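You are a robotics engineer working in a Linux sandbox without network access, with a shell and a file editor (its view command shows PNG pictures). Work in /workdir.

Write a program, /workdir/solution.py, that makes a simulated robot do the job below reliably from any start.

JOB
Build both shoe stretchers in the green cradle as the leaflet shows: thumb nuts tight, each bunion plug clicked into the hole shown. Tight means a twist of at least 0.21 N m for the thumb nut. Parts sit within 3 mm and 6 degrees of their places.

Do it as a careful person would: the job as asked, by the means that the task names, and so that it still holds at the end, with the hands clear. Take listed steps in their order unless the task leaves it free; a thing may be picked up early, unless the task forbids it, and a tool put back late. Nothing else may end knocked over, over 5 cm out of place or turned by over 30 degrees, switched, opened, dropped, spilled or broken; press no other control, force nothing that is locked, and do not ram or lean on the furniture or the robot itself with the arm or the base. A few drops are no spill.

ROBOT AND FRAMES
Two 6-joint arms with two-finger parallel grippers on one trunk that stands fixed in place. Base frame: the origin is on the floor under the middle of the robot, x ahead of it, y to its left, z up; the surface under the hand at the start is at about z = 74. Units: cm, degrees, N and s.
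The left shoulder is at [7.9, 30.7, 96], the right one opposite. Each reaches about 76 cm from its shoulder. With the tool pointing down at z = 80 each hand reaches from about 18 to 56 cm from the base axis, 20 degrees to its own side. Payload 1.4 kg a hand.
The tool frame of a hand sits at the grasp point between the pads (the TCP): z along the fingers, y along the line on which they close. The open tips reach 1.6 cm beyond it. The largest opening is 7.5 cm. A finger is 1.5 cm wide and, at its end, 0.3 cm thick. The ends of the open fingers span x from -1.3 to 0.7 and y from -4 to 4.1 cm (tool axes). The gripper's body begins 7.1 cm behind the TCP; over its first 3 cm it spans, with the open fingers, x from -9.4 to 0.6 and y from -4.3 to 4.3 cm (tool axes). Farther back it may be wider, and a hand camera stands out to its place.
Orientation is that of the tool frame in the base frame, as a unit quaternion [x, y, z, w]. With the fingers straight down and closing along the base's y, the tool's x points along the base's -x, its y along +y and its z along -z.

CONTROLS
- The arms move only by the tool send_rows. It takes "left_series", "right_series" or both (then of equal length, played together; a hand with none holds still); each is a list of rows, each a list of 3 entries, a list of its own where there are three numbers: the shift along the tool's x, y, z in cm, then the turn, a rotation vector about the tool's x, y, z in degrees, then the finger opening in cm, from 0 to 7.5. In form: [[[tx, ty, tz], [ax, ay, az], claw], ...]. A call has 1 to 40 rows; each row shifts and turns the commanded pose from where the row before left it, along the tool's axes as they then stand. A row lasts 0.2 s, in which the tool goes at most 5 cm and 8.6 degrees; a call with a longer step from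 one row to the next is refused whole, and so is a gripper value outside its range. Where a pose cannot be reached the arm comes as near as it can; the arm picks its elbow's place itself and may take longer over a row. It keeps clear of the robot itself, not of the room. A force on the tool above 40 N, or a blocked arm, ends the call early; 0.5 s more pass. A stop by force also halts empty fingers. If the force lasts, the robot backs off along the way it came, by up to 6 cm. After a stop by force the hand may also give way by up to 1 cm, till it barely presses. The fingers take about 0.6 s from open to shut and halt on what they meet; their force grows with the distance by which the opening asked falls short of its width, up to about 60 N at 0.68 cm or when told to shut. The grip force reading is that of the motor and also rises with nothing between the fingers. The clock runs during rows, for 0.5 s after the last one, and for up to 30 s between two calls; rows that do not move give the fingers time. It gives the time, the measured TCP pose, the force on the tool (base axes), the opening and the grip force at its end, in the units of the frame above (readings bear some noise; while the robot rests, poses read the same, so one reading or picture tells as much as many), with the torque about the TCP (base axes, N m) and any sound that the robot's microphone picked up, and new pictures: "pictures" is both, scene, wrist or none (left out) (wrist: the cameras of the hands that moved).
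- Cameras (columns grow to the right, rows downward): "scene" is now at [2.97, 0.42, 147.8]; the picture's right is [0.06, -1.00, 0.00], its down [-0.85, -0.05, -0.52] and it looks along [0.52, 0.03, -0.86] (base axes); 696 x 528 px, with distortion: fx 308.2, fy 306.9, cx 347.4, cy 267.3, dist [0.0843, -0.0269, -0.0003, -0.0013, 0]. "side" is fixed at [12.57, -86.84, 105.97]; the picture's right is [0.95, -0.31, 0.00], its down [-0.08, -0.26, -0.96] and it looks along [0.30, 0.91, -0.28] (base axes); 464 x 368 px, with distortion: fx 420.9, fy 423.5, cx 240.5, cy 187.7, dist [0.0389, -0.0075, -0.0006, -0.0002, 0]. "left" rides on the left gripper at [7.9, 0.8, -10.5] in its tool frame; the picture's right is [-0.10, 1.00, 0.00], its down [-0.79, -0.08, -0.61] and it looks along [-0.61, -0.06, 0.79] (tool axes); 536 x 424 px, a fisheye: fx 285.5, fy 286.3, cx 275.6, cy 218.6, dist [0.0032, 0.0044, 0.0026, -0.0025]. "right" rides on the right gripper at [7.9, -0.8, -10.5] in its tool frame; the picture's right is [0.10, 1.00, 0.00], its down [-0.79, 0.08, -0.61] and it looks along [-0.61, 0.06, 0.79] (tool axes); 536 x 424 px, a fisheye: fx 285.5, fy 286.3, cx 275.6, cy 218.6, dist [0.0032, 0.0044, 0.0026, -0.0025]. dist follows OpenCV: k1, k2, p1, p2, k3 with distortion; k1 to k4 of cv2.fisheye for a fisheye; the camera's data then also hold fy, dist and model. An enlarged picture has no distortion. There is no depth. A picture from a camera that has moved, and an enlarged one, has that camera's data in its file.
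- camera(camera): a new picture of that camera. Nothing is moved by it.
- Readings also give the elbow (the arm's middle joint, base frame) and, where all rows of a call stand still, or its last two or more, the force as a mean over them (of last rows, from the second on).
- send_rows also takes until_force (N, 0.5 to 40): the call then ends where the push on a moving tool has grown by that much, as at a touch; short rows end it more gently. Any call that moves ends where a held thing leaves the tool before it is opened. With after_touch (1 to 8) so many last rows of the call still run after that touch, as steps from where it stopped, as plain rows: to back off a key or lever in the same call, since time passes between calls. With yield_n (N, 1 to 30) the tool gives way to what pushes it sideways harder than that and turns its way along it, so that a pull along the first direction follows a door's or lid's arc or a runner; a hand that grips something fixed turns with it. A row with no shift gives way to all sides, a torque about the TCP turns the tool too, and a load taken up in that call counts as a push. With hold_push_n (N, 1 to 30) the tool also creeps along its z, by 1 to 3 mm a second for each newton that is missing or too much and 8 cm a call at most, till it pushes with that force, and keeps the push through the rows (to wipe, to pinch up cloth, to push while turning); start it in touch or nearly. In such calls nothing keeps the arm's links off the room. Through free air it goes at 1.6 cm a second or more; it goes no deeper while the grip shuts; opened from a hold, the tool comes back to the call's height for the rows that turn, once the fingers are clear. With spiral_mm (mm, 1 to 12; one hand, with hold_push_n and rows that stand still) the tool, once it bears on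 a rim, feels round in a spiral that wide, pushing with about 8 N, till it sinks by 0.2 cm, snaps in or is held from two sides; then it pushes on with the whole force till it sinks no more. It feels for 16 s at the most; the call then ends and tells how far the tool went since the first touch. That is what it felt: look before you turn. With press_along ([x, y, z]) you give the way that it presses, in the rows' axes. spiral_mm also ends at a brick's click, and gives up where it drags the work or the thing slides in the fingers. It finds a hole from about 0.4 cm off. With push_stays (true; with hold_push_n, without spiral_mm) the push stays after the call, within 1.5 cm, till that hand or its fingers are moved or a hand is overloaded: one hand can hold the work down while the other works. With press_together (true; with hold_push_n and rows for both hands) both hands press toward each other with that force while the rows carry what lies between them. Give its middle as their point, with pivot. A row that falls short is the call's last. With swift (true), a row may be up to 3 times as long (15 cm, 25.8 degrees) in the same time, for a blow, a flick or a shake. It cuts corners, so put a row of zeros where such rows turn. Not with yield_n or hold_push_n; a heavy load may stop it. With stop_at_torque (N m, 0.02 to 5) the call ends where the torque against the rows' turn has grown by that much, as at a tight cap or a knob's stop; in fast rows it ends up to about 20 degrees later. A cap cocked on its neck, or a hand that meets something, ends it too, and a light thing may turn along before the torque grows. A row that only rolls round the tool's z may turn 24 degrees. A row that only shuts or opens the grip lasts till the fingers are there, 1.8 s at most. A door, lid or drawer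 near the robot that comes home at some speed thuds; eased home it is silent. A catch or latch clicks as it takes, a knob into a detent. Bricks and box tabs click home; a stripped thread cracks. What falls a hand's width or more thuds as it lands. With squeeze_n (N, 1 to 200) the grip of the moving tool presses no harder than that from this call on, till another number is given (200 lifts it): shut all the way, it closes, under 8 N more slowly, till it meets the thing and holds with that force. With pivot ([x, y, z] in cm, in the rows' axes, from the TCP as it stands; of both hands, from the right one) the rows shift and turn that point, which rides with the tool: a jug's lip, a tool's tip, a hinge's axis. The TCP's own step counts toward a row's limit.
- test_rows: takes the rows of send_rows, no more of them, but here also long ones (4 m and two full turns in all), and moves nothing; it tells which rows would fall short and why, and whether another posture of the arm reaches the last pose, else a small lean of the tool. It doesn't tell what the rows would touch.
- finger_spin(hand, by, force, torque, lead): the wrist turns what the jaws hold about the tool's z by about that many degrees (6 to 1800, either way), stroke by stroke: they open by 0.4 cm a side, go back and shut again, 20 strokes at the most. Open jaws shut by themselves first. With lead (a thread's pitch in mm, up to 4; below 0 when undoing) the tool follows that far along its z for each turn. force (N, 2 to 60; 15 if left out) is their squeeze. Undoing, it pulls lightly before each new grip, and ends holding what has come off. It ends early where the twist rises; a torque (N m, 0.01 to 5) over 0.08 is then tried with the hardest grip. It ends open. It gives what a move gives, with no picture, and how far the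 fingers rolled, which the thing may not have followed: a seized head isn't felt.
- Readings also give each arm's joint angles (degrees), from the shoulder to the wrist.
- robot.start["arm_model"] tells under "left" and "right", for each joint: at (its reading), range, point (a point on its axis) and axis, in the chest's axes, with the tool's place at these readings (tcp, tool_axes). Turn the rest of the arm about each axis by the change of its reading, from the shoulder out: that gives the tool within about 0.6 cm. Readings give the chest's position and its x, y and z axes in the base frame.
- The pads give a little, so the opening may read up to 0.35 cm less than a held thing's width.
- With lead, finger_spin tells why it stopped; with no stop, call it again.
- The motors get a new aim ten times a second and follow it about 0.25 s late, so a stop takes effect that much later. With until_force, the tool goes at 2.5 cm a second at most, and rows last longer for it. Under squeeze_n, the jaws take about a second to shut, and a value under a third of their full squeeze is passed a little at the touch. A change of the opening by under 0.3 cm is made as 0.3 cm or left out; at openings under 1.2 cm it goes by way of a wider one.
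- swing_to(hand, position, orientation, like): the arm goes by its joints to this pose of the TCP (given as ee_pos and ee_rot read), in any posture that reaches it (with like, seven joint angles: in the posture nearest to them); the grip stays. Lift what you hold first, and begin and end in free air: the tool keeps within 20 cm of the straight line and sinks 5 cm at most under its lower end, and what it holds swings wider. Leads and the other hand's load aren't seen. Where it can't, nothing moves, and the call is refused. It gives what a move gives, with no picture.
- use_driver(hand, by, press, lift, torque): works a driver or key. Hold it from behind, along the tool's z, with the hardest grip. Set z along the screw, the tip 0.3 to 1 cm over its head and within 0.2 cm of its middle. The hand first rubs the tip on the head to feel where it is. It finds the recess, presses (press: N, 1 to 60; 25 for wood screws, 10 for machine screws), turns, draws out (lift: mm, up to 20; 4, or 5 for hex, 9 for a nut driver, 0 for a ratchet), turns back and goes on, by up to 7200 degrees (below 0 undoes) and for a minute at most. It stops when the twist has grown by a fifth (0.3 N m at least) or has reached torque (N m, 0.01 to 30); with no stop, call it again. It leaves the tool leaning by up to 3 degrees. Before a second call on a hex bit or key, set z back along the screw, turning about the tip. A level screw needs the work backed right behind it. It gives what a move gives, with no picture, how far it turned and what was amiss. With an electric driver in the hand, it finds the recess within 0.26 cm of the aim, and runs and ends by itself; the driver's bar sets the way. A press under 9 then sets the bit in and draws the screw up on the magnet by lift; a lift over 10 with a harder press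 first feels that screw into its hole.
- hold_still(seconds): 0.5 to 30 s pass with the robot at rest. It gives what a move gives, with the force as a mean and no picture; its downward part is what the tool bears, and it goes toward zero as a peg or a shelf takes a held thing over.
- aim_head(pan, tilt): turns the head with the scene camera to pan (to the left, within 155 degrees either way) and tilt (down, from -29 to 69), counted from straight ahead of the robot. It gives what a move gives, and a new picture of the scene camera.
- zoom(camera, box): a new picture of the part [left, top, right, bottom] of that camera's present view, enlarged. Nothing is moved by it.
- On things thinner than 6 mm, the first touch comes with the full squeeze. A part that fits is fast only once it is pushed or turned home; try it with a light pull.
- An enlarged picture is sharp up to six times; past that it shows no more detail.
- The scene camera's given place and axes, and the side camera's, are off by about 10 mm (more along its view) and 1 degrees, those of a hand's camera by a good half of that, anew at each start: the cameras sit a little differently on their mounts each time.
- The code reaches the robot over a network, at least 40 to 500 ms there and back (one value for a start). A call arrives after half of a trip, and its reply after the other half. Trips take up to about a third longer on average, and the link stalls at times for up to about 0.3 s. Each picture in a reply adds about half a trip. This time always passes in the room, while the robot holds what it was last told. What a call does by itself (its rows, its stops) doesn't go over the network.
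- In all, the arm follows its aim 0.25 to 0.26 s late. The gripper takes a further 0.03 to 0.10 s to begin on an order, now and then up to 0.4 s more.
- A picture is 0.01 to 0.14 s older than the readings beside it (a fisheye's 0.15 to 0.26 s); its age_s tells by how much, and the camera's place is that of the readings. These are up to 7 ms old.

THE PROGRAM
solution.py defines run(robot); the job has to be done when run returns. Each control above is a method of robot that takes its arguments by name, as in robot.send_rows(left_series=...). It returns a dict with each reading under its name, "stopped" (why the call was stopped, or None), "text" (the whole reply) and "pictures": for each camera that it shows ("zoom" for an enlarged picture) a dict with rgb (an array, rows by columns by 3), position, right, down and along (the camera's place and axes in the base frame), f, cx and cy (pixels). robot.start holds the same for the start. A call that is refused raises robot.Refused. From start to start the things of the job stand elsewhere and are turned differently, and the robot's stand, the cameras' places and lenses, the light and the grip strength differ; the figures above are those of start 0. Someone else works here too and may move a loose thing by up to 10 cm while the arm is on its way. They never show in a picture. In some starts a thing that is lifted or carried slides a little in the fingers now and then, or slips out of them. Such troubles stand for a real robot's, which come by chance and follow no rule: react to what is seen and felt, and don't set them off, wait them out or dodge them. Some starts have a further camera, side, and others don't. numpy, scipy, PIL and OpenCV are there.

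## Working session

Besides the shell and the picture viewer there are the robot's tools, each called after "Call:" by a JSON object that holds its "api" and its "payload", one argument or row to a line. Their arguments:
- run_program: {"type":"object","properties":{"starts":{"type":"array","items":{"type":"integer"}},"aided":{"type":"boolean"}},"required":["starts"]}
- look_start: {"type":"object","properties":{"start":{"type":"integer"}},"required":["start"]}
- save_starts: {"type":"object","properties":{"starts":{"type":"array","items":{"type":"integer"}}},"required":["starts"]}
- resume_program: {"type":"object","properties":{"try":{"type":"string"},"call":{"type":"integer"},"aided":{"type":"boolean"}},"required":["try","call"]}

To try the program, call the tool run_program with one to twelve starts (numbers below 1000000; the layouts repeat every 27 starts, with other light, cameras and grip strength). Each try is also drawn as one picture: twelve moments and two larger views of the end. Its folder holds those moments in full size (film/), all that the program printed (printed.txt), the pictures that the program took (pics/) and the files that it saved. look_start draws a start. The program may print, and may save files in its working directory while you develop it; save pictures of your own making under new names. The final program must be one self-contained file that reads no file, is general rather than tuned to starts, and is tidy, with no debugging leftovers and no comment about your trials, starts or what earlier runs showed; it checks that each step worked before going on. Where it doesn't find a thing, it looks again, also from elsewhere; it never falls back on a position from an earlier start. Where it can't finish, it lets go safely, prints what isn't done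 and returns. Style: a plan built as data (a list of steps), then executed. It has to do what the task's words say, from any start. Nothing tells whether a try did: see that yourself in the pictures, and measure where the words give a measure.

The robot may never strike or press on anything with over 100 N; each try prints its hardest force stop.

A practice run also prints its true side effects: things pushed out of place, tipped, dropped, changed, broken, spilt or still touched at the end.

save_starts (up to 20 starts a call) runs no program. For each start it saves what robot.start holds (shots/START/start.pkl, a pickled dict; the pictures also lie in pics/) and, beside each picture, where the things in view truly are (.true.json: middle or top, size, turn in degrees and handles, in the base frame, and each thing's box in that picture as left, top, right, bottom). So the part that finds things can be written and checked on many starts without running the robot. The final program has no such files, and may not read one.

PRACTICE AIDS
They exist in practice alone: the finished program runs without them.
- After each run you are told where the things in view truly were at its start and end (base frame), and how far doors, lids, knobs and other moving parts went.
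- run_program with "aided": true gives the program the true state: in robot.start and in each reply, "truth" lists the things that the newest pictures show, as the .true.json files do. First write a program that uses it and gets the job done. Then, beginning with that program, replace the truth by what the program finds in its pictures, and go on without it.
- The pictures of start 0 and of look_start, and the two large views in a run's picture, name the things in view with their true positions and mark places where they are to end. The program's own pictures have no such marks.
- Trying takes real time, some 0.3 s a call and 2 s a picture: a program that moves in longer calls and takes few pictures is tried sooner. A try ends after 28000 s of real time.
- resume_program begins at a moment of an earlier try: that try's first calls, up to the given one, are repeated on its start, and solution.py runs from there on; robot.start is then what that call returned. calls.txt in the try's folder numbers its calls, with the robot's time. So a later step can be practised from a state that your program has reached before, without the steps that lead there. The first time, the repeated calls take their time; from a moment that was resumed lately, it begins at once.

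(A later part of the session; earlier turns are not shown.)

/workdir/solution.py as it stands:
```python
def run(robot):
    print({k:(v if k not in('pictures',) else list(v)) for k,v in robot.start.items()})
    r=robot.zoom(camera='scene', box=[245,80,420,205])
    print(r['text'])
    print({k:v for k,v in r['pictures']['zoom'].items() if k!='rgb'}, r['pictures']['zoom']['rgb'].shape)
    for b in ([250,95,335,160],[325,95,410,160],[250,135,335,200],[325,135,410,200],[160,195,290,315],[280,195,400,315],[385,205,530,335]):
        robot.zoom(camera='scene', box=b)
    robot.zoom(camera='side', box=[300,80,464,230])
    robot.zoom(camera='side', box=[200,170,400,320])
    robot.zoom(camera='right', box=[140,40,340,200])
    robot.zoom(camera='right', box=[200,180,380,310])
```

```bash
cd /workdir; cat > lst.py <<'EOF'
import json,glob,pickle,sys
for s in map(int,sys.argv[1:]):
    T={}
    for f in glob.glob(f'shots/{s}/pics/*.true.json'):
        for t in json.load(open(f))['things']:
            T[(t['name'],tuple(t['centre']))]=t
    st=pickle.load(open(f'shots/{s}/start.pkl','rb'))
    print('---',s,list(st['pictures']),st['left_ee_pos'],st['right_ee_pos'],st['chest position'],st['head pan, tilt'] if 'head pan, tilt' in st else '', st['pictures']['scene']['position'])
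    for k,t in sorted(T.items()):
        print('  ',t['name'],t['centre'],t['size'],t['yaw'],t['tilt'],t['foot_top_z'])
EOF
python3 lst.py 1 2 3 4 5 6 7 8
```

```text
--- 1 ['scene', 'right', 'left', 'side'] [26.79, 45.43, 96.62] [25.8, -46.81, 96.73] [0.01, 0.01, 96.0] [7.7, 62.0] [  2.48   0.96 147.39]
   beech heel block [38.3, 41.1, 76.3] [6.2, 5.4, 2.8] -82.0 0 [74.9, 77.7]
   cedar heel block [46.0, -20.2, 76.3] [6.2, 5.4, 2.8] -14.0 0 [74.9, 77.7]
   large bunion plug [45.2, 34.0, 76.0] [2.3, 2.3, 2.2] -76.0 0 [74.9, 77.1]
   large bunion plug [64.7, -34.0, 76.0] [2.3, 2.3, 2.2] 99.0 0 [74.9, 77.1]
   left beech toe half [58.1, 43.9, 76.7] [13.3, 3.6, 3.6] 0.0 0 [74.9, 78.5]
   left cedar toe half [58.1, -17.1, 76.7] [13.3, 3.6, 3.6] 0.0 0 [74.9, 78.5]
   right beech toe half [58.1, 36.2, 76.7] [13.3, 3.6, 3.6] 0.0 0 [74.9, 78.5]
   right cedar toe half [58.1, -24.8, 76.7] [13.3, 3.6, 3.6] 0.0 0 [74.9, 78.5]
   small bunion plug [40.7, -26.4, 75.7] [1.6, 1.6, 2.2] -105.0 90 [74.8, 76.6]
   small bunion plug [47.9, -26.9, 75.7] [1.6, 1.6, 2.2] -170.0 90 [74.8, 76.6]
   small bunion plug [60.9, 52.7, 75.7] [1.6, 1.6, 2.2] -150.0 90 [74.8, 76.6]
   small bunion plug [68.4, 30.5, 75.7] [1.6, 1.6, 2.2] -95.0 90 [74.8, 76.6]
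   stretcher spindle [50.0, -9.0, 78.1] [27.0, 5.6, 6.4] 0.0 0 [74.9, 81.3]
   stretcher spindle [50.0, 28.0, 78.1] [27.0, 5.6, 6.4] 0.0 0 [74.9, 81.3]
   thumb nut [31.6, 38.9, 75.3] [2.8, 2.8, 1.8] 51.0 48 [73.2, 77.3]
   thumb nut [31.7, -5.7, 75.3] [2.8, 2.8, 1.8] 137.0 52 [73.3, 77.4]
--- 2 ['scene', 'right', 'left', 'side'] [25.79, 47.57, 96.73] [30.23, -13.9, 101.77] [0.0, 0.01, 96.0] [15.1, 60.2] [  2.54   1.93 147.62]
   beech heel block [42.9, 47.1, 76.3] [6.2, 5.4, 2.8] 4.0 0 [74.9, 77.7]
   cedar heel block [44.4, -19.9, 76.3] [6.2, 5.4, 2.8] -88.0 0 [74.9, 77.7]
   large bunion plug [32.0, 58.9, 75.1] [2.3, 2.3, 2.2] 126.0 0 [74.0, 76.2]
   large bunion plug [51.1, -28.6, 76.0] [2.3, 2.3, 2.2] -156.0 0 [74.9, 77.1]
   left beech toe half [58.1, 48.9, 76.7] [13.3, 3.6, 3.6] 0.0 0 [74.9, 78.5]
   left cedar toe half [58.1, -12.1, 76.7] [13.3, 3.6, 3.6] 0.0 0 [74.9, 78.5]
   right beech toe half [58.1, 41.2, 76.7] [13.3, 3.6, 3.6] 0.0 0 [74.9, 78.5]
   right cedar toe half [58.1, -19.8, 76.7] [13.3, 3.6, 3.6] 0.0 0 [74.9, 78.5]
   small bunion plug [33.3, -12.2, 75.7] [1.6, 1.6, 2.2] 153.0 90 [74.9, 76.5]
   small bunion plug [34.2, 53.3, 75.7] [1.6, 1.6, 2.2] 63.0 90 [74.9, 76.5]
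   small bunion plug [37.5, -15.5, 75.7] [1.6, 1.6, 2.2] 164.0 90 [74.9, 76.5]
   small bunion plug [40.5, 59.7, 74.8] [1.6, 1.6, 2.2] 33.0 90 [74.0, 75.6]
   stretcher spindle [50.0, 33.0, 78.1] [27.0, 5.6, 6.4] 0.0 0 [74.9, 81.3]
   stretcher spindle [53.4, -3.4, 78.1] [27.0, 5.6, 6.4] 7.0 0 [74.9, 81.3]
   thumb nut [31.7, -16.9, 75.3] [2.8, 2.8, 1.8] -25.0 54 [73.4, 77.2]
   thumb nut [53.7, 59.9, 74.9] [2.8, 2.8, 1.8] -48.0 0 [74.0, 75.8]
--- 3 ['scene', 'right', 'left', 'side'] [31.76, 10.52, 96.8] [33.86, -20.09, 96.75] [-0.0, 0.0, 96.0] [8.8, 63.6] [  2.23   1.06 147.19]
   beech heel block [34.3, 42.0, 76.3] [6.2, 5.4, 2.8] 134.0 0 [74.9, 77.7]
   cedar heel block [32.9, -24.3, 76.3] [6.2, 5.4, 2.8] 163.0 0 [74.9, 77.7]
   large bunion plug [24.2, 34.8, 76.0] [2.3, 2.3, 2.2] 27.0 0 [74.9, 77.1]
   large bunion plug [27.7, -34.2, 76.0] [2.3, 2.3, 2.2] 3.0 0 [74.9, 77.1]
   left beech toe half [48.1, 43.9, 76.7] [13.3, 3.6, 3.6] 0.0 0 [74.9, 78.5]
   left cedar toe half [48.1, -17.1, 76.7] [13.3, 3.6, 3.6] 0.0 0 [74.9, 78.5]
   right beech toe half [48.1, 36.2, 76.7] [13.3, 3.6, 3.6] 0.0 0 [74.9, 78.5]
   right cedar toe half [48.1, -24.8, 76.7] [13.3, 3.6, 3.6] 0.0 0 [74.9, 78.5]
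   small bunion plug [23.1, 40.4, 75.7] [1.6, 1.6, 2.2] -104.0 90 [74.9, 76.5]
   small bunion plug [23.9, -28.3, 75.7] [1.6, 1.6, 2.2] 9.0 90 [74.9, 76.5]
   small bunion plug [50.8, 53.1, 75.7] [1.6, 1.6, 2.2] -51.0 90 [74.9, 76.5]
   small bunion plug [53.4, -30.5, 75.7] [1.6, 1.6, 2.2] -100.0 90 [74.9, 76.5]
   stretcher spindle [40.0, -9.0, 78.1] [27.0, 5.6, 6.4] 0.0 0 [74.9, 81.3]
   stretcher spindle [40.0, 28.0, 78.1] [27.0, 5.6, 6.4] 0.0 0 [74.9, 81.3]
   thumb nut [23.7, -32.1, 75.8] [2.8, 2.8, 1.8] -88.0 0 [74.9, 76.7]
   thumb nut [33.5, 52.9, 75.8] [2.8, 2.8, 1.8] 130.0 0 [74.9, 76.7]
--- 4 ['scene', 'right', 'left', 'side'] [23.02, 50.18, 96.52] [29.0, -42.21, 96.51] [-0.0, -0.0, 96.0] [17.7, 56.5] [  2.9    2.39 148.11]
   beech heel block [36.8, 49.0, 76.3] [6.2, 5.4, 2.8] 101.0 0 [74.9, 77.7]
   cedar heel block [35.9, -23.9, 76.3] [6.2, 5.4, 2.8] 132.0 0 [74.9, 77.7]
   large bunion plug [36.4, -6.8, 76.0] [2.3, 2.3, 2.2] -146.0 0 [74.9, 77.1]
   large bunion plug [44.4, 63.1, 76.0] [2.3, 2.3, 2.2] -18.0 0 [74.9, 77.1]
   left beech toe half [58.1, 53.9, 76.7] [13.3, 3.6, 3.6] 0.0 0 [74.9, 78.5]
   left cedar toe half [58.1, -7.1, 76.7] [13.3, 3.6, 3.6] 0.0 0 [74.9, 78.5]
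   right beech toe half [58.1, 46.2, 76.7] [13.3, 3.6, 3.6] 0.0 0 [74.9, 78.5]
   right cedar toe half [58.1, -14.8, 76.7] [13.3, 3.6, 3.6] 0.0 0 [74.9, 78.5]
   small bunion plug [31.2, 43.9, 74.8] [1.6, 1.6, 2.2] 147.0 90 [74.0, 75.6]
   small bunion plug [33.1, -12.7, 75.7] [1.6, 1.6, 2.2] 46.0 90 [74.9, 76.5]
   small bunion plug [36.4, 64.5, 74.8] [1.6, 1.6, 2.2] -171.0 90 [74.0, 75.6]
   small bunion plug [43.7, -27.2, 74.8] [1.6, 1.6, 2.2] 64.0 90 [73.7, 75.9]
   stretcher spindle [50.0, 1.0, 78.1] [27.0, 5.6, 6.4] 0.0 0 [74.9, 81.3]
   stretcher spindle [50.0, 38.0, 78.1] [27.0, 5.6, 6.4] 0.0 0 [74.9, 81.3]
   thumb nut [32.9, 59.4, 75.8] [2.8, 2.8, 1.8] 44.0 0 [74.9, 76.7]
   thumb nut [69.5, -8.5, 75.0] [2.8, 2.8, 1.8] -179.0 12 [73.9, 76.2]
--- 5 ['scene', 'right', 'left', 'side'] [33.62, 20.88, 96.69] [27.5, -44.45, 96.57] [-0.0, -0.01, 96.0] [15.7, 54.1] [  3.28   2.23 148.45]
   beech heel block [26.8, 51.8, 76.1] [6.2, 5.4, 2.8] -91.0 18 [74.0, 78.3]
   cedar heel block [35.1, -17.8, 76.3] [6.2, 5.4, 2.8] 147.0 0 [74.9, 77.7]
   large bunion plug [27.7, -7.7, 76.0] [2.3, 2.3, 2.2] -122.0 0 [74.9, 77.1]
   large bunion plug [28.2, 33.0, 76.0] [2.3, 2.3, 2.2] -159.0 0 [74.9, 77.1]
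   left beech toe half [53.1, 48.9, 76.7] [13.3, 3.6, 3.6] 0.0 0 [74.9, 78.5]
   left cedar toe half [53.1, -12.1, 76.7] [13.3, 3.6, 3.6] 0.0 0 [74.9, 78.5]
   right beech toe half [53.1, 41.1, 76.7] [13.3, 3.6, 3.6] 0.0 0 [74.9, 78.5]
   right cedar toe half [53.1, -19.9, 76.7] [13.3, 3.6, 3.6] 0.0 0 [74.9, 78.5]
   small bunion plug [42.2, -21.8, 75.7] [1.6, 1.6, 2.2] -89.0 90 [74.8, 76.6]
   small bunion plug [50.7, 57.9, 75.7] [1.6, 1.6, 2.2] 172.0 90 [74.8, 76.6]
   small bunion plug [57.9, 55.3, 75.7] [1.6, 1.6, 2.2] -5.0 90 [74.8, 76.6]
   small bunion plug [58.1, -29.0, 75.7] [1.6, 1.6, 2.2] -2.0 90 [74.8, 76.6]
   stretcher spindle [45.0, -4.0, 78.1] [27.0, 5.6, 6.4] 0.0 0 [74.9, 81.3]
   stretcher spindle [45.0, 33.0, 78.1] [27.0, 5.6, 6.4] 0.0 0 [74.9, 81.3]
   thumb nut [26.5, 41.6, 75.0] [2.8, 2.8, 1.8] -7.0 12 [73.8, 76.3]
   thumb nut [62.5, -26.1, 75.8] [2.8, 2.8, 1.8] -15.0 0 [74.9, 76.7]
--- 6 ['scene', 'right', 'left', 'side'] [33.61, 20.56, 96.76] [31.21, -11.58, 96.77] [-0.01, -0.02, 96.0] [9.0, 59.2] [  2.84   1.18 147.75]
   beech heel block [46.2, 46.3, 76.3] [6.2, 5.4, 2.8] -145.0 0 [74.9, 77.7]
   cedar heel block [44.3, -13.4, 76.3] [6.2, 5.4, 2.8] 160.0 0 [74.9, 77.7]
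   large bunion plug [35.2, -7.1, 76.0] [2.3, 2.3, 2.2] -58.0 0 [74.9, 77.1]
   large bunion plug [43.9, 54.8, 76.0] [2.3, 2.3, 2.2] 62.0 0 [74.9, 77.1]
   left beech toe half [58.1, 53.9, 76.7] [13.3, 3.6, 3.6] 0.0 0 [74.9, 78.5]
   left cedar toe half [58.1, -7.1, 76.7] [13.3, 3.6, 3.6] 0.0 0 [74.9, 78.5]
   right beech toe half [58.1, 46.1, 76.7] [13.3, 3.6, 3.6] 0.0 0 [74.9, 78.5]
   right cedar toe half [58.1, -14.9, 76.7] [13.3, 3.6, 3.6] 0.0 0 [74.9, 78.5]
   small bunion plug [31.1, 38.9, 75.1] [1.6, 1.6, 2.2] 143.0 152 [73.7, 76.5]
   small bunion plug [31.3, -1.2, 74.8] [1.6, 1.6, 2.2] 157.0 90 [74.0, 75.6]
   small bunion plug [31.7, 46.2, 74.8] [1.6, 1.6, 2.2] -145.0 90 [73.9, 75.7]
   small bunion plug [43.0, -30.6, 74.8] [1.6, 1.6, 2.2] 11.0 90 [73.9, 75.7]
   stretcher spindle [50.0, 1.0, 78.1] [27.0, 5.6, 6.4] 0.0 0 [74.9, 81.3]
   stretcher spindle [50.0, 38.0, 78.1] [27.0, 5.6, 6.4] 0.0 0 [74.9, 81.3]
   thumb nut [35.8, -20.9, 75.8] [2.8, 2.8, 1.8] 104.0 0 [74.9, 76.7]
   thumb nut [57.0, 65.0, 75.4] [2.8, 2.8, 1.8] -176.0 90 [73.6, 77.1]
--- 7 ['scene', 'right', 'left', 'side'] [22.36, 50.42, 96.62] [29.42, -41.58, 96.45] [0.0, 0.01, 95.98] [10.0, 53.4] [  3.64   1.45 148.43]
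   beech heel block [45.1, 56.2, 76.3] [6.2, 5.4, 2.8] -116.0 0 [74.9, 77.7]
   cedar heel block [40.3, -2.9, 76.3] [6.2, 5.4, 2.8] -31.0 0 [74.9, 77.7]
   large bunion plug [32.2, 43.5, 75.1] [2.3, 2.3, 2.2] -177.0 0 [74.0, 76.2]
   large bunion plug [53.7, -19.4, 76.0] [2.3, 2.3, 2.2] 56.0 0 [74.9, 77.1]
   left beech toe half [58.1, 58.9, 76.7] [13.3, 3.6, 3.6] 0.0 0 [74.9, 78.5]
   left cedar toe half [58.1, -2.1, 76.7] [13.3, 3.6, 3.6] 0.0 0 [74.9, 78.5]
   right beech toe half [58.1, 51.1, 76.7] [13.3, 3.6, 3.6] 0.0 0 [74.9, 78.5]
   right cedar toe half [58.1, -9.9, 76.7] [13.3, 3.6, 3.6] 0.0 0 [74.9, 78.5]
   small bunion plug [31.4, 50.9, 74.8] [1.6, 1.6, 2.2] 95.0 90 [74.0, 75.6]
   small bunion plug [32.9, -19.1, 75.7] [1.6, 1.6, 2.2] 55.0 90 [74.8, 76.6]
   small bunion plug [67.4, 57.6, 75.7] [1.6, 1.6, 2.2] 21.0 90 [74.8, 76.6]
   small bunion plug [67.7, 5.1, 75.7] [1.6, 1.6, 2.2] 77.0 90 [74.8, 76.6]
   stretcher spindle [50.0, 6.0, 78.1] [27.0, 5.6, 6.4] 0.0 0 [74.9, 81.3]
   stretcher spindle [50.0, 43.0, 78.1] [27.0, 5.6, 6.4] 0.0 0 [74.9, 81.3]
   thumb nut [33.8, 66.9, 75.8] [2.8, 2.8, 1.8] -129.0 0 [74.9, 76.7]
   thumb nut [69.3, -12.5, 75.3] [2.8, 2.8, 1.8] 68.0 53 [73.2, 77.4]
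--- 8 ['scene', 'right', 'left', 'side'] [24.54, 48.26, 99.43] [31.67, -10.82, 96.79] [0.0, -0.0, 96.0] [17.9, 54.9] [  3.1    2.49 148.34]
   beech heel block [31.5, 46.2, 76.3] [6.2, 5.4, 2.8] 107.0 0 [74.9, 77.7]
   cedar heel block [30.8, -13.3, 76.3] [6.2, 5.4, 2.8] 155.0 0 [74.9, 77.7]
   large bunion plug [27.1, 64.3, 75.1] [2.3, 2.3, 2.2] -88.0 0 [74.0, 76.2]
   large bunion plug [52.7, -17.8, 76.0] [2.3, 2.3, 2.2] 179.0 90 [74.7, 77.4]
   left beech toe half [53.1, 53.9, 76.7] [13.3, 3.6, 3.6] 0.0 0 [74.9, 78.5]
   left cedar toe half [53.1, -7.1, 76.7] [13.3, 3.6, 3.6] 0.0 0 [74.9, 78.5]
   right beech toe half [53.1, 46.2, 76.7] [13.3, 3.6, 3.6] 0.0 0 [74.9, 78.5]
   right cedar toe half [53.1, -14.8, 76.7] [13.3, 3.6, 3.6] 0.0 0 [74.9, 78.5]
   small bunion plug [39.7, -17.2, 75.7] [1.6, 1.6, 2.2] -161.0 90 [74.8, 76.6]
   small bunion plug [40.8, 57.5, 75.7] [1.6, 1.6, 2.2] -126.0 90 [74.8, 76.6]
   small bunion plug [40.9, -4.3, 75.7] [1.6, 1.6, 2.2] 137.0 90 [74.8, 76.6]
   small bunion plug [59.5, 59.9, 75.7] [1.6, 1.6, 2.2] -115.0 90 [74.8, 76.6]
   stretcher spindle [45.0, 1.0, 78.1] [27.0, 5.6, 6.4] 0.0 0 [74.9, 81.3]
   stretcher spindle [45.0, 38.0, 78.1] [27.0, 5.6, 6.4] 0.0 0 [74.9, 81.3]
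   thumb nut [29.8, -22.6, 75.8] [2.8, 2.8, 1.8] -89.0 0 [74.9, 76.7]
   thumb nut [30.9, 56.9, 75.8] [2.8, 2.8, 1.8] 81.0 0 [74.9, 76.7]
```

```bash
cd /workdir; python3 lst.py 9 10 11 12 13 14 15 16; ls shots/1/pics
```

```text
--- 9 ['scene', 'right', 'left', 'side'] [23.17, 49.76, 96.62] [28.75, -42.37, 96.42] [-0.01, 0.0, 95.99] [21.9, 61.6] [  2.07   2.68 147.44]
   beech heel block [24.9, 60.0, 76.3] [6.2, 5.4, 2.8] -85.0 0 [74.9, 77.7]
   cedar heel block [29.3, -8.6, 76.3] [6.2, 5.4, 2.8] 17.0 0 [74.9, 77.7]
   large bunion plug [24.6, -24.1, 76.0] [2.3, 2.3, 2.2] 163.0 0 [74.9, 77.1]
   large bunion plug [45.7, 64.8, 75.1] [2.3, 2.3, 2.2] 62.0 0 [74.0, 76.2]
   left beech toe half [48.1, 53.9, 76.7] [13.3, 3.6, 3.6] 0.0 0 [74.9, 78.5]
   left cedar toe half [48.1, -7.1, 76.7] [13.3, 3.6, 3.6] 0.0 0 [74.9, 78.5]
   right beech toe half [48.1, 46.2, 76.7] [13.3, 3.6, 3.6] 0.0 0 [74.9, 78.5]
   right cedar toe half [48.1, -14.8, 76.7] [13.3, 3.6, 3.6] 0.0 0 [74.9, 78.5]
   small bunion plug [21.0, 47.2, 74.8] [1.6, 1.6, 2.2] -115.0 90 [73.7, 75.9]
   small bunion plug [36.7, 51.0, 75.7] [1.6, 1.6, 2.2] 170.0 90 [74.9, 76.5]
   small bunion plug [39.1, -30.6, 74.8] [1.6, 1.6, 2.2] 92.0 90 [73.7, 75.9]
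   small bunion plug [57.1, -13.9, 75.7] [1.6, 1.6, 2.2] 172.0 90 [74.9, 76.5]
   stretcher spindle [40.0, 1.0, 78.1] [27.0, 5.6, 6.4] 0.0 0 [74.9, 81.3]
   stretcher spindle [40.0, 38.0, 78.1] [27.0, 5.6, 6.4] 0.0 0 [74.9, 81.3]
   thumb nut [29.5, -17.4, 75.8] [2.8, 2.8, 1.8] -139.0 0 [74.9, 76.7]
   thumb nut [30.2, 44.2, 75.8] [2.8, 2.8, 1.8] 133.0 0 [74.9, 76.7]
--- 10 ['scene', 'right', 'left', 'side'] [29.29, 41.72, 96.66] [22.51, -50.0, 98.91] [0.0, -0.0, 96.02] [9.2, 55.4] [  3.32   1.29 148.26]
   beech heel block [38.2, 34.9, 76.3] [6.2, 5.4, 2.8] 129.0 0 [74.9, 77.7]
   cedar heel block [43.1, -24.5, 76.3] [6.2, 5.4, 2.8] 0.0 0 [74.9, 77.7]
   large bunion plug [32.7, 46.1, 76.0] [2.3, 2.3, 2.2] 57.0 0 [74.9, 77.1]
   large bunion plug [39.7, -30.0, 76.0] [2.3, 2.3, 2.2] -15.0 0 [74.9, 77.1]
   left beech toe half [58.1, 38.9, 76.7] [13.3, 3.6, 3.6] 0.0 0 [74.9, 78.5]
   left cedar toe half [58.1, -22.1, 76.7] [13.3, 3.6, 3.6] 0.0 0 [74.9, 78.5]
   right beech toe half [58.1, 31.2, 76.7] [13.3, 3.6, 3.6] 0.0 0 [74.9, 78.5]
   right cedar toe half [58.1, -29.8, 76.7] [13.3, 3.6, 3.6] 0.0 0 [74.9, 78.5]
   small bunion plug [35.2, -29.6, 75.7] [1.6, 1.6, 2.2] 120.0 90 [74.8, 76.6]
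   small bunion plug [60.9, 48.1, 75.7] [1.6, 1.6, 2.2] -138.0 90 [74.8, 76.6]
   small bunion plug [64.1, 43.3, 75.7] [1.6, 1.6, 2.2] -92.0 90 [74.8, 76.6]
   small bunion plug [68.1, -39.0, 75.7] [1.6, 1.6, 2.2] 142.0 90 [74.8, 76.6]
   stretcher spindle [49.7, -13.8, 78.1] [27.0, 5.6, 6.4] -178.0 0 [74.9, 81.3]
   stretcher spindle [50.0, 23.0, 78.1] [27.0, 5.6, 6.4] 0.0 0 [74.9, 81.3]
   thumb nut [35.5, -36.0, 75.8] [2.8, 2.8, 1.8] 68.0 0 [74.9, 76.7]
   thumb nut [50.1, 48.0, 75.8] [2.8, 2.8, 1.8] 67.0 0 [74.9, 76.7]
--- 11 ['scene', 'right', 'left', 'side'] [26.55, 46.05, 96.59] [30.45, -13.24, 99.24] [-0.01, 0.02, 96.0] [9.5, 58.7] [  2.9    1.26 147.82]
   beech heel block [45.1, 42.2, 76.3] [6.2, 5.4, 2.8] -149.0 0 [74.9, 77.7]
   cedar heel block [44.9, -17.1, 76.3] [6.2, 5.4, 2.8] 90.0 0 [74.9, 77.7]
   large bunion plug [33.6, -30.3, 75.1] [2.3, 2.3, 2.2] 173.0 0 [74.0, 76.2]
   large bunion plug [36.6, 57.6, 76.0] [2.3, 2.3, 2.2] 95.0 0 [74.9, 77.1]
   left beech toe half [58.1, 48.9, 76.7] [13.3, 3.6, 3.6] 0.0 0 [74.9, 78.5]
   left cedar toe half [58.1, -12.1, 76.7] [13.3, 3.6, 3.6] 0.0 0 [74.9, 78.5]
   right beech toe half [58.1, 41.1, 76.7] [13.3, 3.6, 3.6] 0.0 0 [74.9, 78.5]
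   right cedar toe half [58.1, -19.9, 76.7] [13.3, 3.6, 3.6] 0.0 0 [74.9, 78.5]
   small bunion plug [38.5, 51.3, 75.7] [1.6, 1.6, 2.2] 24.0 90 [74.9, 76.5]
   small bunion plug [44.3, 61.4, 74.8] [1.6, 1.6, 2.2] 95.0 90 [73.7, 75.9]
   small bunion plug [49.6, -28.6, 75.7] [1.6, 1.6, 2.2] 57.0 90 [74.9, 76.5]
   small bunion plug [67.7, -7.6, 75.7] [1.6, 1.6, 2.2] -145.0 90 [74.9, 76.5]
   stretcher spindle [50.0, -4.0, 78.1] [27.0, 5.6, 6.4] 0.0 0 [74.9, 81.3]
   stretcher spindle [50.0, 33.0, 78.1] [27.0, 5.6, 6.4] 0.0 0 [74.9, 81.3]
   thumb nut [31.4, 49.6, 75.4] [2.8, 2.8, 1.8] -90.0 90 [73.6, 77.1]
   thumb nut [37.9, -15.4, 75.8] [2.8, 2.8, 1.8] -71.0 0 [74.9, 76.7]
--- 12 ['scene', 'right', 'left', 'side'] [25.68, 46.97, 96.57] [27.02, -45.82, 96.53] [-0.01, 0.02, 96.0] [11.2, 49.5] [  3.96   1.69 149.13]
   beech heel block [45.3, 40.9, 76.3] [6.2, 5.4, 2.8] -96.0 0 [74.9, 77.7]
   cedar heel block [49.8, -19.6, 76.3] [6.2, 5.4, 2.8] 157.0 0 [74.9, 77.7]
   large bunion plug [43.1, -17.9, 76.0] [2.3, 2.3, 2.2] -72.0 0 [74.9, 77.1]
   large bunion plug [52.7, 43.5, 76.0] [2.3, 2.3, 2.2] 130.0 0 [74.9, 77.1]
   left beech toe half [63.1, 48.9, 76.7] [13.3, 3.6, 3.6] 0.0 0 [74.9, 78.5]
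   left cedar toe half [63.1, -12.1, 76.7] [13.3, 3.6, 3.6] 0.0 0 [74.9, 78.5]
   right beech toe half [63.1, 41.2, 76.7] [13.3, 3.6, 3.6] 0.0 0 [74.9, 78.5]
   right cedar toe half [63.1, -19.8, 76.7] [13.3, 3.6, 3.6] 0.0 0 [74.9, 78.5]
   small bunion plug [40.9, -26.7, 75.7] [1.6, 1.6, 2.2] -172.0 90 [74.9, 76.5]
   small bunion plug [42.0, 57.0, 75.7] [1.6, 1.6, 2.2] -167.0 90 [74.9, 76.5]
   small bunion plug [42.1, 49.4, 75.7] [1.6, 1.6, 2.2] -176.0 90 [74.9, 76.5]
   small bunion plug [60.1, -30.5, 74.8] [1.6, 1.6, 2.2] -19.0 90 [74.0, 75.6]
   stretcher spindle [55.0, -4.0, 78.1] [27.0, 5.6, 6.4] 0.0 0 [74.9, 81.3]
   stretcher spindle [55.0, 33.0, 78.1] [27.0, 5.6, 6.4] 0.0 0 [74.9, 81.3]
   thumb nut [38.6, -11.8, 75.8] [2.8, 2.8, 1.8] -1.0 0 [74.9, 76.7]
   thumb nut [38.8, 38.9, 75.8] [2.8, 2.8, 1.8] -16.0 0 [74.9, 76.7]
--- 13 ['scene', 'right', 'left', 'side'] [35.43, 23.36, 96.75] [29.13, -42.35, 96.51] [0.0, -0.01, 95.98] [11.5, 57.6] [  2.98   1.54 147.96]
   beech heel block [36.3, 47.1, 76.3] [6.2, 5.4, 2.8] -154.0 0 [74.9, 77.7]
   cedar heel block [46.0, -6.7, 76.3] [6.2, 5.4, 2.8] 158.0 0 [74.9, 77.7]
   large bunion plug [31.0, 7.4, 75.1] [2.3, 2.3, 2.2] -175.0 0 [74.0, 76.2]
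   large bunion plug [47.8, 49.9, 76.0] [2.3, 2.3, 2.2] -53.0 0 [74.9, 77.1]
   left beech toe half [58.1, 53.9, 76.7] [13.3, 3.6, 3.6] 0.0 0 [74.9, 78.5]
   left cedar toe half [58.1, -7.1, 76.7] [13.3, 3.6, 3.6] 0.0 0 [74.9, 78.5]
   right beech toe half [58.1, 46.2, 76.7] [13.3, 3.6, 3.6] 0.0 0 [74.9, 78.5]
   right cedar toe half [58.1, -14.8, 76.7] [13.3, 3.6, 3.6] 0.0 0 [74.9, 78.5]
   small bunion plug [33.7, -24.0, 75.7] [1.6, 1.6, 2.2] 71.0 90 [74.9, 76.5]
   small bunion plug [42.6, 56.2, 75.7] [1.6, 1.6, 2.2] 77.0 90 [74.9, 76.5]
   small bunion plug [48.8, 43.8, 75.7] [1.6, 1.6, 2.2] -115.0 90 [74.9, 76.5]
   small bunion plug [65.9, -25.8, 74.8] [1.6, 1.6, 2.2] 18.0 90 [74.0, 75.6]
   stretcher spindle [50.0, 1.0, 78.1] [27.0, 5.6, 6.4] 0.0 0 [74.9, 81.3]
   stretcher spindle [50.0, 38.0, 78.1] [27.0, 5.6, 6.4] 0.0 0 [74.9, 81.3]
   thumb nut [35.9, -17.2, 75.8] [2.8, 2.8, 1.8] 170.0 0 [74.9, 76.7]
   thumb nut [69.3, 44.4, 75.3] [2.8, 2.8, 1.8] -75.0 55 [73.3, 77.4]
--- 14 ['scene', 'right', 'left', 'side'] [31.11, 24.43, 96.65] [28.62, -42.63, 99.48] [0.01, -0.0, 96.0] [28.3, 57.8] [  2.19   3.66 147.93]
   beech heel block [34.7, 46.6, 76.3] [6.2, 5.4, 2.8] 124.0 0 [74.9, 77.7]
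   cedar heel block [41.9, -6.6, 76.3] [6.2, 5.4, 2.8] -83.0 0 [74.9, 77.7]
   large bunion plug [26.1, 37.0, 75.1] [2.3, 2.3, 2.2] 146.0 0 [74.0, 76.2]
   large bunion plug [28.6, -23.2, 76.0] [2.3, 2.3, 2.2] -78.0 0 [74.9, 77.1]
   left beech toe half [53.1, 53.9, 76.7] [13.3, 3.6, 3.6] 0.0 0 [74.9, 78.5]
   left cedar toe half [53.1, -7.1, 76.7] [13.3, 3.6, 3.6] 0.0 0 [74.9, 78.5]
   right beech toe half [53.1, 46.2, 76.7] [13.3, 3.6, 3.6] 0.0 0 [74.9, 78.5]
   right cedar toe half [53.1, -14.8, 76.7] [13.3, 3.6, 3.6] 0.0 0 [74.9, 78.5]
   small bunion plug [35.5, -11.9, 75.7] [1.6, 1.6, 2.2] 157.0 90 [74.9, 76.5]
   small bunion plug [40.9, 49.7, 75.7] [1.6, 1.6, 2.2] 11.0 90 [74.9, 76.5]
   small bunion plug [55.9, 63.0, 75.7] [1.6, 1.6, 2.2] -3.0 90 [74.9, 76.5]
   small bunion plug [71.0, -7.9, 74.8] [1.6, 1.6, 2.2] 136.0 90 [73.7, 75.9]
   stretcher spindle [45.0, 1.0, 78.1] [27.0, 5.6, 6.4] 0.0 0 [74.9, 81.3]
   stretcher spindle [45.0, 38.0, 78.1] [27.0, 5.6, 6.4] 0.0 0 [74.9, 81.3]
   thumb nut [27.7, 61.5, 75.8] [2.8, 2.8, 1.8] -164.0 0 [74.9, 76.7]
   thumb nut [30.1, -12.5, 75.8] [2.8, 2.8, 1.8] 41.0 0 [74.9, 76.7]
--- 15 ['scene', 'right', 'left', 'side'] [26.63, 5.66, 96.81] [31.44, -23.77, 100.27] [-0.01, -0.0, 96.0] [2.5, 62.3] [  2.49   0.31 147.35]
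   beech heel block [33.1, 33.5, 76.3] [6.2, 5.4, 2.8] 0.0 0 [74.9, 77.7]
   cedar heel block [36.9, -27.1, 76.3] [6.2, 5.4, 2.8] 94.0 0 [74.9, 77.7]
   large bunion plug [31.2, 40.6, 76.0] [2.3, 2.3, 2.2] -45.0 0 [74.9, 77.1]
   large bunion plug [43.7, -40.2, 75.1] [2.3, 2.3, 2.2] 13.0 0 [74.0, 76.2]
   left beech toe half [48.1, 38.9, 76.7] [13.3, 3.6, 3.6] 0.0 0 [74.9, 78.5]
   left cedar toe half [48.1, -22.1, 76.7] [13.3, 3.6, 3.6] 0.0 0 [74.9, 78.5]
   right beech toe half [48.1, 31.2, 76.7] [13.3, 3.6, 3.6] 0.0 0 [74.9, 78.5]
   right cedar toe half [48.1, -29.8, 76.7] [13.3, 3.6, 3.6] 0.0 0 [74.9, 78.5]
   small bunion plug [23.9, 30.8, 75.7] [1.6, 1.6, 2.2] -33.0 90 [74.9, 76.5]
   small bunion plug [31.7, 28.1, 75.7] [1.6, 1.6, 2.2] 114.0 90 [74.9, 76.5]
   small bunion plug [40.4, -33.2, 75.7] [1.6, 1.6, 2.2] 91.0 90 [74.9, 76.5]
   small bunion plug [57.3, -18.9, 75.7] [1.6, 1.6, 2.2] -13.0 90 [74.9, 76.5]
   stretcher spindle [40.0, -14.0, 78.1] [27.0, 5.6, 6.4] 0.0 0 [74.9, 81.3]
   stretcher spindle [40.0, 23.0, 78.1] [27.0, 5.6, 6.4] 0.0 0 [74.9, 81.3]
   thumb nut [22.8, 43.0, 75.8] [2.8, 2.8, 1.8] 26.0 0 [74.9, 76.7]
   thumb nut [32.0, -41.4, 74.9] [2.8, 2.8, 1.8] 30.0 0 [74.0, 75.8]
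--- 16 ['scene', 'right', 'left', 'side'] [37.04, 19.63, 96.71] [28.46, -42.79, 96.45] [-0.01, 0.0, 96.02] [31.4, 53.2] [  2.48   4.32 148.58]
   beech heel block [38.7, 61.6, 76.3] [6.2, 5.4, 2.8] -81.0 0 [74.9, 77.7]
   cedar heel block [50.3, -8.3, 76.3] [6.2, 5.4, 2.8] 173.0 0 [74.9, 77.7]
   large bunion plug [49.9, 44.2, 76.0] [2.3, 2.3, 2.2] -114.0 0 [74.9, 77.1]
   large bunion plug [51.4, -16.5, 76.0] [2.3, 2.3, 2.2] 2.0 0 [74.9, 77.1]
   left beech toe half [63.1, 53.9, 76.7] [13.3, 3.6, 3.6] 0.0 0 [74.9, 78.5]
   left cedar toe half [63.1, -7.1, 76.7] [13.3, 3.6, 3.6] 0.0 0 [74.9, 78.5]
   right beech toe half [63.1, 46.2, 76.7] [13.3, 3.6, 3.6] 0.0 0 [74.9, 78.5]
   right cedar toe half [63.1, -14.8, 76.7] [13.3, 3.6, 3.6] 0.0 0 [74.9, 78.5]
   small bunion plug [43.0, -18.0, 75.7] [1.6, 1.6, 2.2] -117.0 90 [74.9, 76.5]
   small bunion plug [45.8, 55.6, 75.7] [1.6, 1.6, 2.2] -38.0 90 [74.9, 76.5]
   small bunion plug [53.1, 47.8, 75.7] [1.6, 1.6, 2.2] -2.0 90 [74.9, 76.5]
   small bunion plug [74.3, -10.9, 75.1] [1.6, 1.6, 2.2] 152.0 180 [74.0, 76.2]
   stretcher spindle [55.0, 1.0, 78.1] [27.0, 5.6, 6.4] 0.0 0 [74.9, 81.3]
   stretcher spindle [55.0, 38.0, 78.1] [27.0, 5.6, 6.4] 0.0 0 [74.9, 81.3]
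   thumb nut [36.3, -17.3, 75.4] [2.8, 2.8, 1.8] -90.0 90 [73.5, 77.3]
   thumb nut [38.6, 45.8, 75.8] [2.8, 2.8, 1.8] 143.0 0 [74.9, 76.7]
000_left.json
000_left.png
000_left.true.json
000_right.json
000_right.png
000_right.true.json
000_scene.json
000_scene.png
000_scene.true.json
000_side.json
000_side.png
000_side.true.json
```

```bash
cd /workdir; mkdir -p viz; cat > mont.py <<'EOF'
import sys,cv2,numpy as np
def mont(files,out,cols=2,scale=1.0):
    ims=[cv2.imread(f) for f in files]
    ims=[cv2.resize(i,None,fx=scale,fy=scale,interpolation=cv2.INTER_AREA if scale<1 else cv2.INTER_CUBIC) for i in ims]
    h=max(i.shape[0] for i in ims); w=max(i.shape[1] for i in ims)
    rows=(len(ims)+cols-1)//cols
    M=np.zeros((rows*h,cols*w,3),np.uint8)
    for k,i in enumerate(ims):
        M[k//cols*h:k//cols*h+i.shape[0],k%cols*w:k%cols*w+i.shape[1]]=i
        cv2.putText(M,'/'.join(files[k].split('/')[-3:]),(k%cols*w+3,k//cols*h+14),0,0.45,(0,255,255),1)
    cv2.imwrite(out,M)
if __name__=='__main__':
    mont(sys.argv[4:],sys.argv[1],int(sys.argv[2]),float(sys.argv[3]))
EOF
python3 mont.py viz/m.png 3 0.9 shots/{1,2,3,4,5,7}/pics/000_scene.png
```

```text
(no output)
```

View /workdir/viz/m.png

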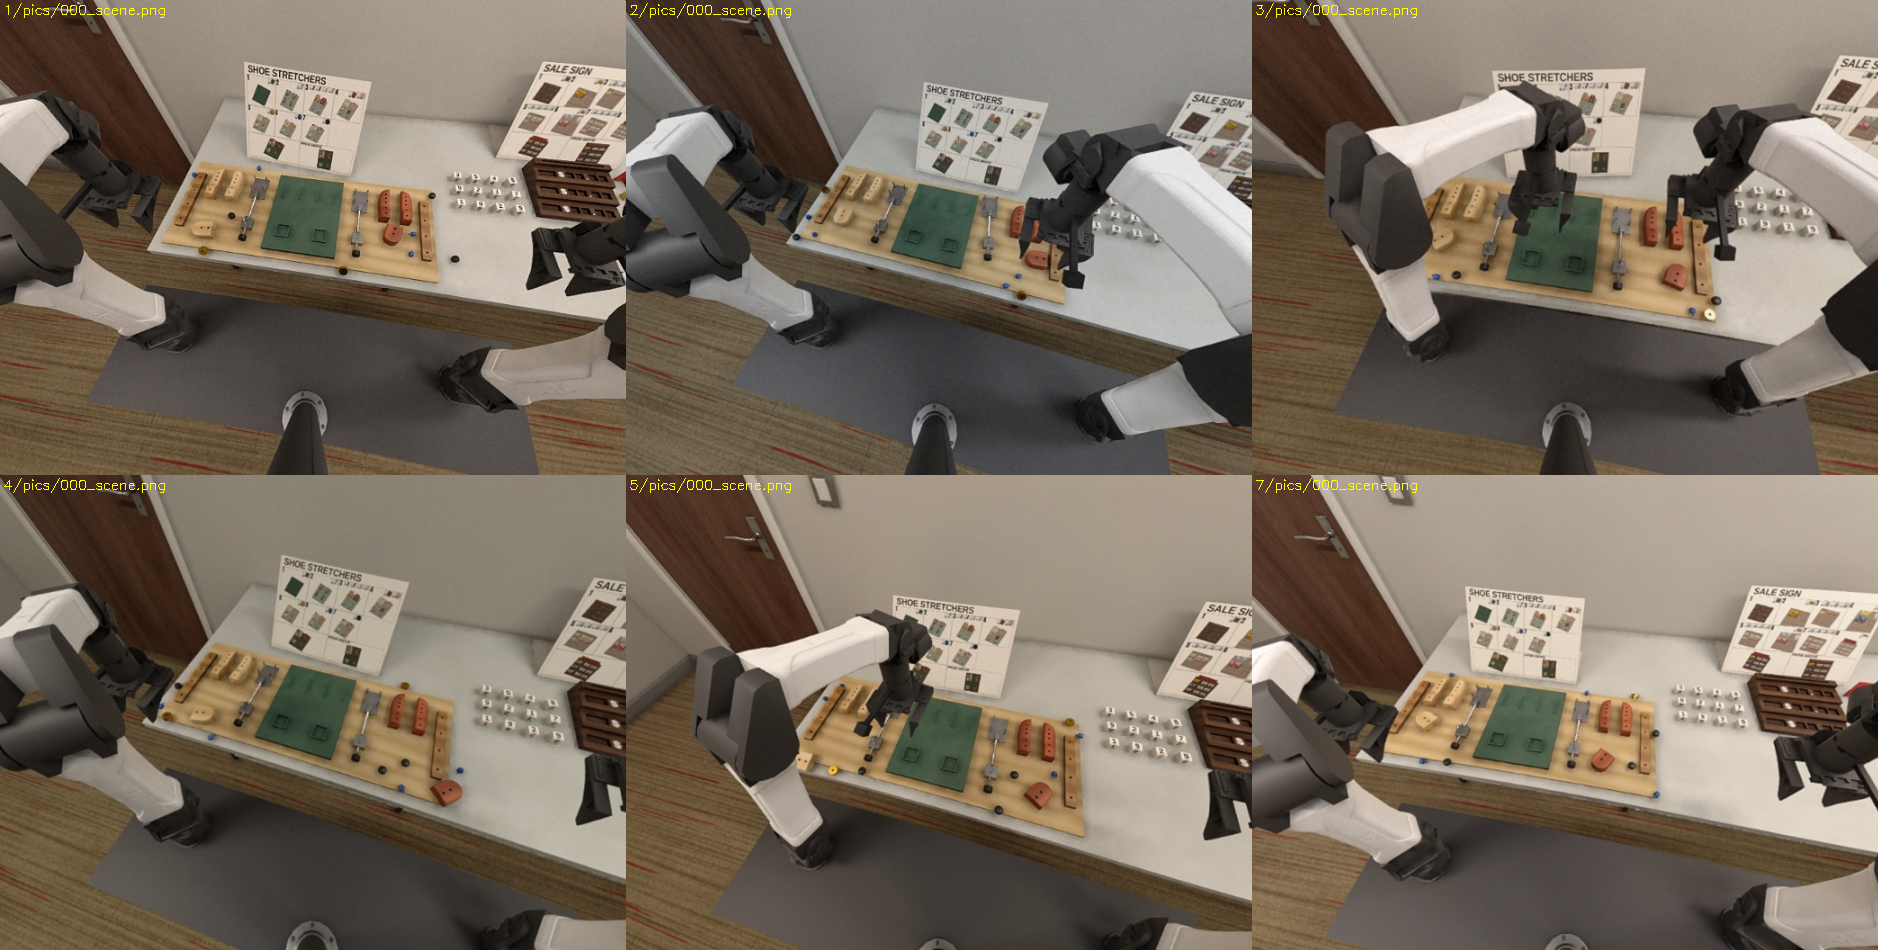

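```bash
cd /workdir; mkdir -p src; cat > src/kin.py <<'EOF'
import numpy as np
from scipy.spatial.transform import Rotation as Rot
def rv(v): return Rot.from_rotvec(v).as_matrix()
def T_(R=None,p=None):
    T=np.eye(4)
    if R is not None: T[:3,:3]=R
    if p is not None: T[:3,3]=p
    return T
def inv(T):
    return T_(T[:3,:3].T,-T[:3,:3].T@T[:3,3])
IDX=[0,1,3,4,5,6]
class Kin:
    def __init__(s,m,chest):
        s.q0=np.radians(np.array(m['at'])[IDX]); s.lim=np.radians(np.array(m['range'])[IDX])
        s.p=np.array(m['point'])[IDX]+chest; a=np.array(m['axis'])[IDX]; s.a=a/np.linalg.norm(a,axis=1)[:,None]
        U,_,V=np.linalg.svd(np.array(m['tool_axes']).T); s.T0=T_(U@V,np.array(m['tcp'])+chest)
    def fk(s,q,jac=False):
        T=np.eye(4); P=[];A=[]
        for i in range(6):
            P.append(T[:3,:3]@s.p[i]+T[:3,3]); A.append(T[:3,:3]@s.a[i])
            R=rv(s.a[i]*(q[i]-s.q0[i])); T=T@T_(R,s.p[i]-R@s.p[i])
        T=T@s.T0
        if not jac: return T
        P=np.array(P);A=np.array(A)
        return T,np.vstack([np.cross(A,T[:3,3]-P).T,A.T]),P
    def ik(s,T,q):
        q=np.array(q,float)
        for it in range(60):
            F,J,_=s.fk(q,True)
            e=np.r_[T[:3,3]-F[:3,3],20*Rot.from_matrix(T[:3,:3]@F[:3,:3].T).as_rotvec()]
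            if np.linalg.norm(e)<1e-3: break
            J[3:]*=20
            dq=np.linalg.solve(J.T@J+0.5*np.eye(6),J.T@e); dq*=min(1,0.4/np.abs(dq).max())
            q=np.clip(q+dq,s.lim[:,0],s.lim[:,1])
        return q,np.linalg.norm(e)
DOWN=np.diag([-1.,1,-1])
def toolR(yaw,tilt,side=0):
    return rv([0,0,np.radians(yaw)])@rv([0,-np.radians(tilt),0])@rv([np.radians(side),0,0])@DOWN
EOF
cat > t1.py <<'EOF'
import pickle,sys; sys.path.insert(0,'src')
from kin import *
st=pickle.load(open('shots/0/start.pkl','rb'))
print(st.keys())
K={h:Kin(st['arm_model'][h],np.array(st['chest position'])) for h in('left','right')}
k=K['left']
print(np.linalg.norm(np.diff(k.p,axis=0),axis=1))
np.set_printoptions(precision=1,suppress=True,linewidth=200)
for z in (76,82,88):
  for tilt in (-45,-30,-15,0,15,30,45,60):
    out=[]
    for yaw in (0,45,90,110):
        ok=[]
        for x in range(10,90,1):
            q,e=k.ik(T_(toolR(yaw,tilt),[x,30,z]),np.radians([0,60,100,30,90,0]))
            if e<0.05 and q[2]<np.radians(165): ok.append(x-6)
        out.append((ok[0],ok[-1]) if ok else None)
    print(z,tilt,out)
for s in range(17):
    st=pickle.load(open(f'shots/{s}/start.pkl','rb'))
    m=st['arm_model']['left']; k=Kin(m,np.array(st['chest position']))
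    F=k.fk(np.radians([0,60,100,30,90,0])); print(s,np.round(F[:3,3],2).tolist(),np.round(Rot.from_matrix(F[:3,:3]).as_rotvec(degrees=True),2).tolist())
EOF
python3 t1.py
```

```text
dict_keys(['stopped', 'text', 'clock', 'left_ee_pos', 'left_ee_rot', 'left_ft_force', 'left_wrist_torque', 'left_gripper_width', 'left_finger_force', 'left_joint angles', 'left_elbow', 'right_ee_pos', 'right_ee_rot', 'right_ft_force', 'right_wrist_torque', 'right_gripper_width', 'right_finger_force', 'right_joint angles', 'right_elbow', 'chest position', 'chest axes', 'head pan, tilt', 'pictures', 'arm_model'])
[ 4.55292214 26.4031589  25.22912999  8.39118585  5.29744278]
76 -45 [(4, 28), (4, 33), (4, 48), (4, 57)]
76 -30 [(4, 35), (4, 40), (4, 51), (4, 57)]
76 -15 [(5, 42), (6, 45), (11, 52), (15, 56)]
76 0 [(10, 49), (11, 50), (14, 53), (16, 54)]
76 15 [(17, 55), (16, 54), (15, 53), (14, 52)]
76 30 [(23, 61), (20, 59), (12, 53), (49, 49)]
76 45 [(29, 67), (23, 63), (23, 51), None]
76 60 [(33, 72), (25, 66), (46, 48), None]
82 -45 [(4, 25), (4, 30), (4, 49), (4, 57)]
82 -30 [(4, 33), (4, 38), (4, 50), (4, 56)]
82 -15 [(4, 41), (4, 44), (6, 52), (11, 55)]
82 0 [(6, 48), (7, 49), (10, 52), (11, 54)]
82 15 [(12, 54), (11, 54), (10, 52), (9, 51)]
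82 30 [(20, 61), (16, 58), (10, 52), None]
82 45 [(28, 67), (20, 62), (23, 50), None]
82 60 [(34, 72), (23, 66), (46, 46), None]
88 -45 [(4, 20), (4, 25), (4, 47), (4, 55)]
88 -30 [(4, 29), (4, 34), (4, 49), (4, 55)]
88 -15 [(4, 38), (4, 41), (4, 50), (4, 54)]
88 0 [(4, 46), (4, 47), (4, 50), (4, 52)]
88 15 [(4, 53), (4, 52), (4, 50), (4, 48)]
88 30 [(5, 59), (6, 57), (10, 49), None]
88 45 [(21, 66), (9, 61), (23, 47), None]
88 60 [(31, 71), (14, 66), None, None]
0 [36.38, 29.98, 65.31] [0.0, -170.0, -0.0]
1 [36.38, 30.01, 65.34] [0.01, -170.0, 0.01]
2 [36.37, 30.01, 65.33] [-0.0, -170.0, 0.0]
3 [36.38, 30.0, 65.33] [0.01, -170.0, -0.01]
4 [36.37, 30.0, 65.33] [0.0, -170.0, -0.0]
5 [36.37, 29.99, 65.33] [-0.0, -169.99, 0.0]
6 [36.37, 29.98, 65.33] [-0.0, -170.01, -0.0]
7 [36.37, 30.01, 65.31] [0.01, -170.0, 0.01]
8 [36.37, 30.0, 65.33] [-0.0, -170.01, -0.0]
9 [36.36, 30.0, 65.33] [0.01, -170.0, 0.01]
10 [36.38, 30.01, 65.35] [-0.0, -170.01, -0.01]
11 [36.37, 30.02, 65.33] [-0.0, -170.0, -0.0]
12 [36.36, 30.02, 65.33] [0.0, -170.0, -0.0]
13 [36.38, 29.99, 65.3] [0.01, -169.99, 0.01]
14 [36.38, 30.0, 65.33] [0.01, -170.01, 0.0]
15 [36.37, 30.0, 65.33] [-0.0, -170.01, -0.0]
16 [36.37, 30.0, 65.35] [0.0, -170.0, -0.01]
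```

```bash
cd /workdir; cat > src/devarm.py <<'EOF'
import pickle
LOG=[]
def pose_of(r,h):
    return T_(Rot.from_quat(r[h+'_ee_rot']).as_matrix(),r[h+'_ee_pos'])
class Arm:
    def __init__(s,robot,h):
        s.r=robot; s.h=h; s.last=robot.start; s.cmd=pose_of(robot.start,h); s.claw=7.5
        s.k=Kin(robot.start['arm_model'][h],np.array(robot.start['chest position']))
    def rows(s,T,step=3.0,ang=6.0,n=None,claw=None):
        if claw is not None: s.claw=claw
        d=T[:3,3]-s.cmd[:3,3]; w=Rot.from_matrix(s.cmd[:3,:3].T@T[:3,:3]).as_rotvec()
        n=n or max(1,int(np.ceil(max(np.linalg.norm(d)/step,np.degrees(np.linalg.norm(w))/ang))))
        out=[]
        for i in range(n):
            out.append([(s.cmd[:3,:3].T@d/n).tolist(),np.degrees(w/n).tolist(),s.claw])
            s.cmd=T_(s.cmd[:3,:3]@rv(w/n),s.cmd[:3,3]+d/n)
        return out
    def go(s,T,tag='',still=0,kw={},**k):
        rows=s.rows(T,**k)+[[[0,0,0],[0,0,0],s.claw]]*still
        for i in range(0,len(rows),40):
            s.last=s.r.send_rows(**{s.h+'_series':rows[i:i+40]},**kw)
        s.log(tag); return s.last
    def log(s,tag):
        M=pose_of(s.last,s.h); r=s.last; h=s.h
        LOG.append(dict(tag=tag,h=h,cmd=s.cmd.copy(),meas=M,r={k:v for k,v in r.items() if k!='pictures'}))
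        print(tag,h,'cmd',np.round(s.cmd[:3,3],2),'err',np.round(M[:3,3]-s.cmd[:3,3],2),np.round(Rot.from_matrix(M[:3,:3]@s.cmd[:3,:3].T).as_rotvec(degrees=True),2),'F',r[h+'_ft_force'],r[h+'_gripper_width'],r['stopped'],r['clock'])
    def pic(s,tag,box=None,cam=None):
        r=s.r.camera(camera=cam or s.h) if box is None else s.r.zoom(camera=cam or s.h,box=box)
        p=list(r['pictures'].values())[0]
        LOG.append(dict(tag=tag,h=s.h,pic=p,box=box,cam=cam or s.h,r={k:v for k,v in s.last.items() if k!='pictures'},rr={k:v for k,v in r.items() if k!='pictures'}))
        return p
def dump():
    pickle.dump(LOG,open('log.pkl','wb'))
EOF
cat > exp1.py <<'EOF'
def run(robot):
    L=Arm(robot,'left'); R=Arm(robot,'right')
    R.go(T_(toolR(0,0),[25,-45,97]),'park')
    r=L.go(T_(toolR(0,15),[45,20,92]),'a')
    print(r['text']); print(r.keys())
    for i in range(3): L.go(L.cmd,'still')
    for ax in range(3):
        for sg in (1,-1):
            for i in range(8):
                T=L.cmd.copy(); T[ax,3]+=0.15*sg; L.go(T,'step%d %d'%(ax,sg))
    for (yaw,tilt,p) in [(0,0,[35,10,90]),(0,0,[45,10,88]),(0,30,[50,10,88]),(0,45,[55,10,88]),(-40,40,[50,5,88]),(40,10,[42,12,88]),(0,-20,[35,15,90]),(0,15,[45,20,92])]:
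        L.go(T_(toolR(yaw,tilt),p),'view'); L.pic('v')
    p=L.pic('z',[134,20,402,232]); print(LOG[-1]['rr'],{k:v for k,v in p.items() if k!='rgb'})
    L.go(L.cmd,'shut',claw=0); L.pic('shut'); L.pic('z',[200,100,340,240])
    L.go(L.cmd,'half',claw=2); L.pic('half')
    dump()
EOF
cat src/kin.py src/devarm.py exp1.py > solution.py
```

```text
(no output)
```

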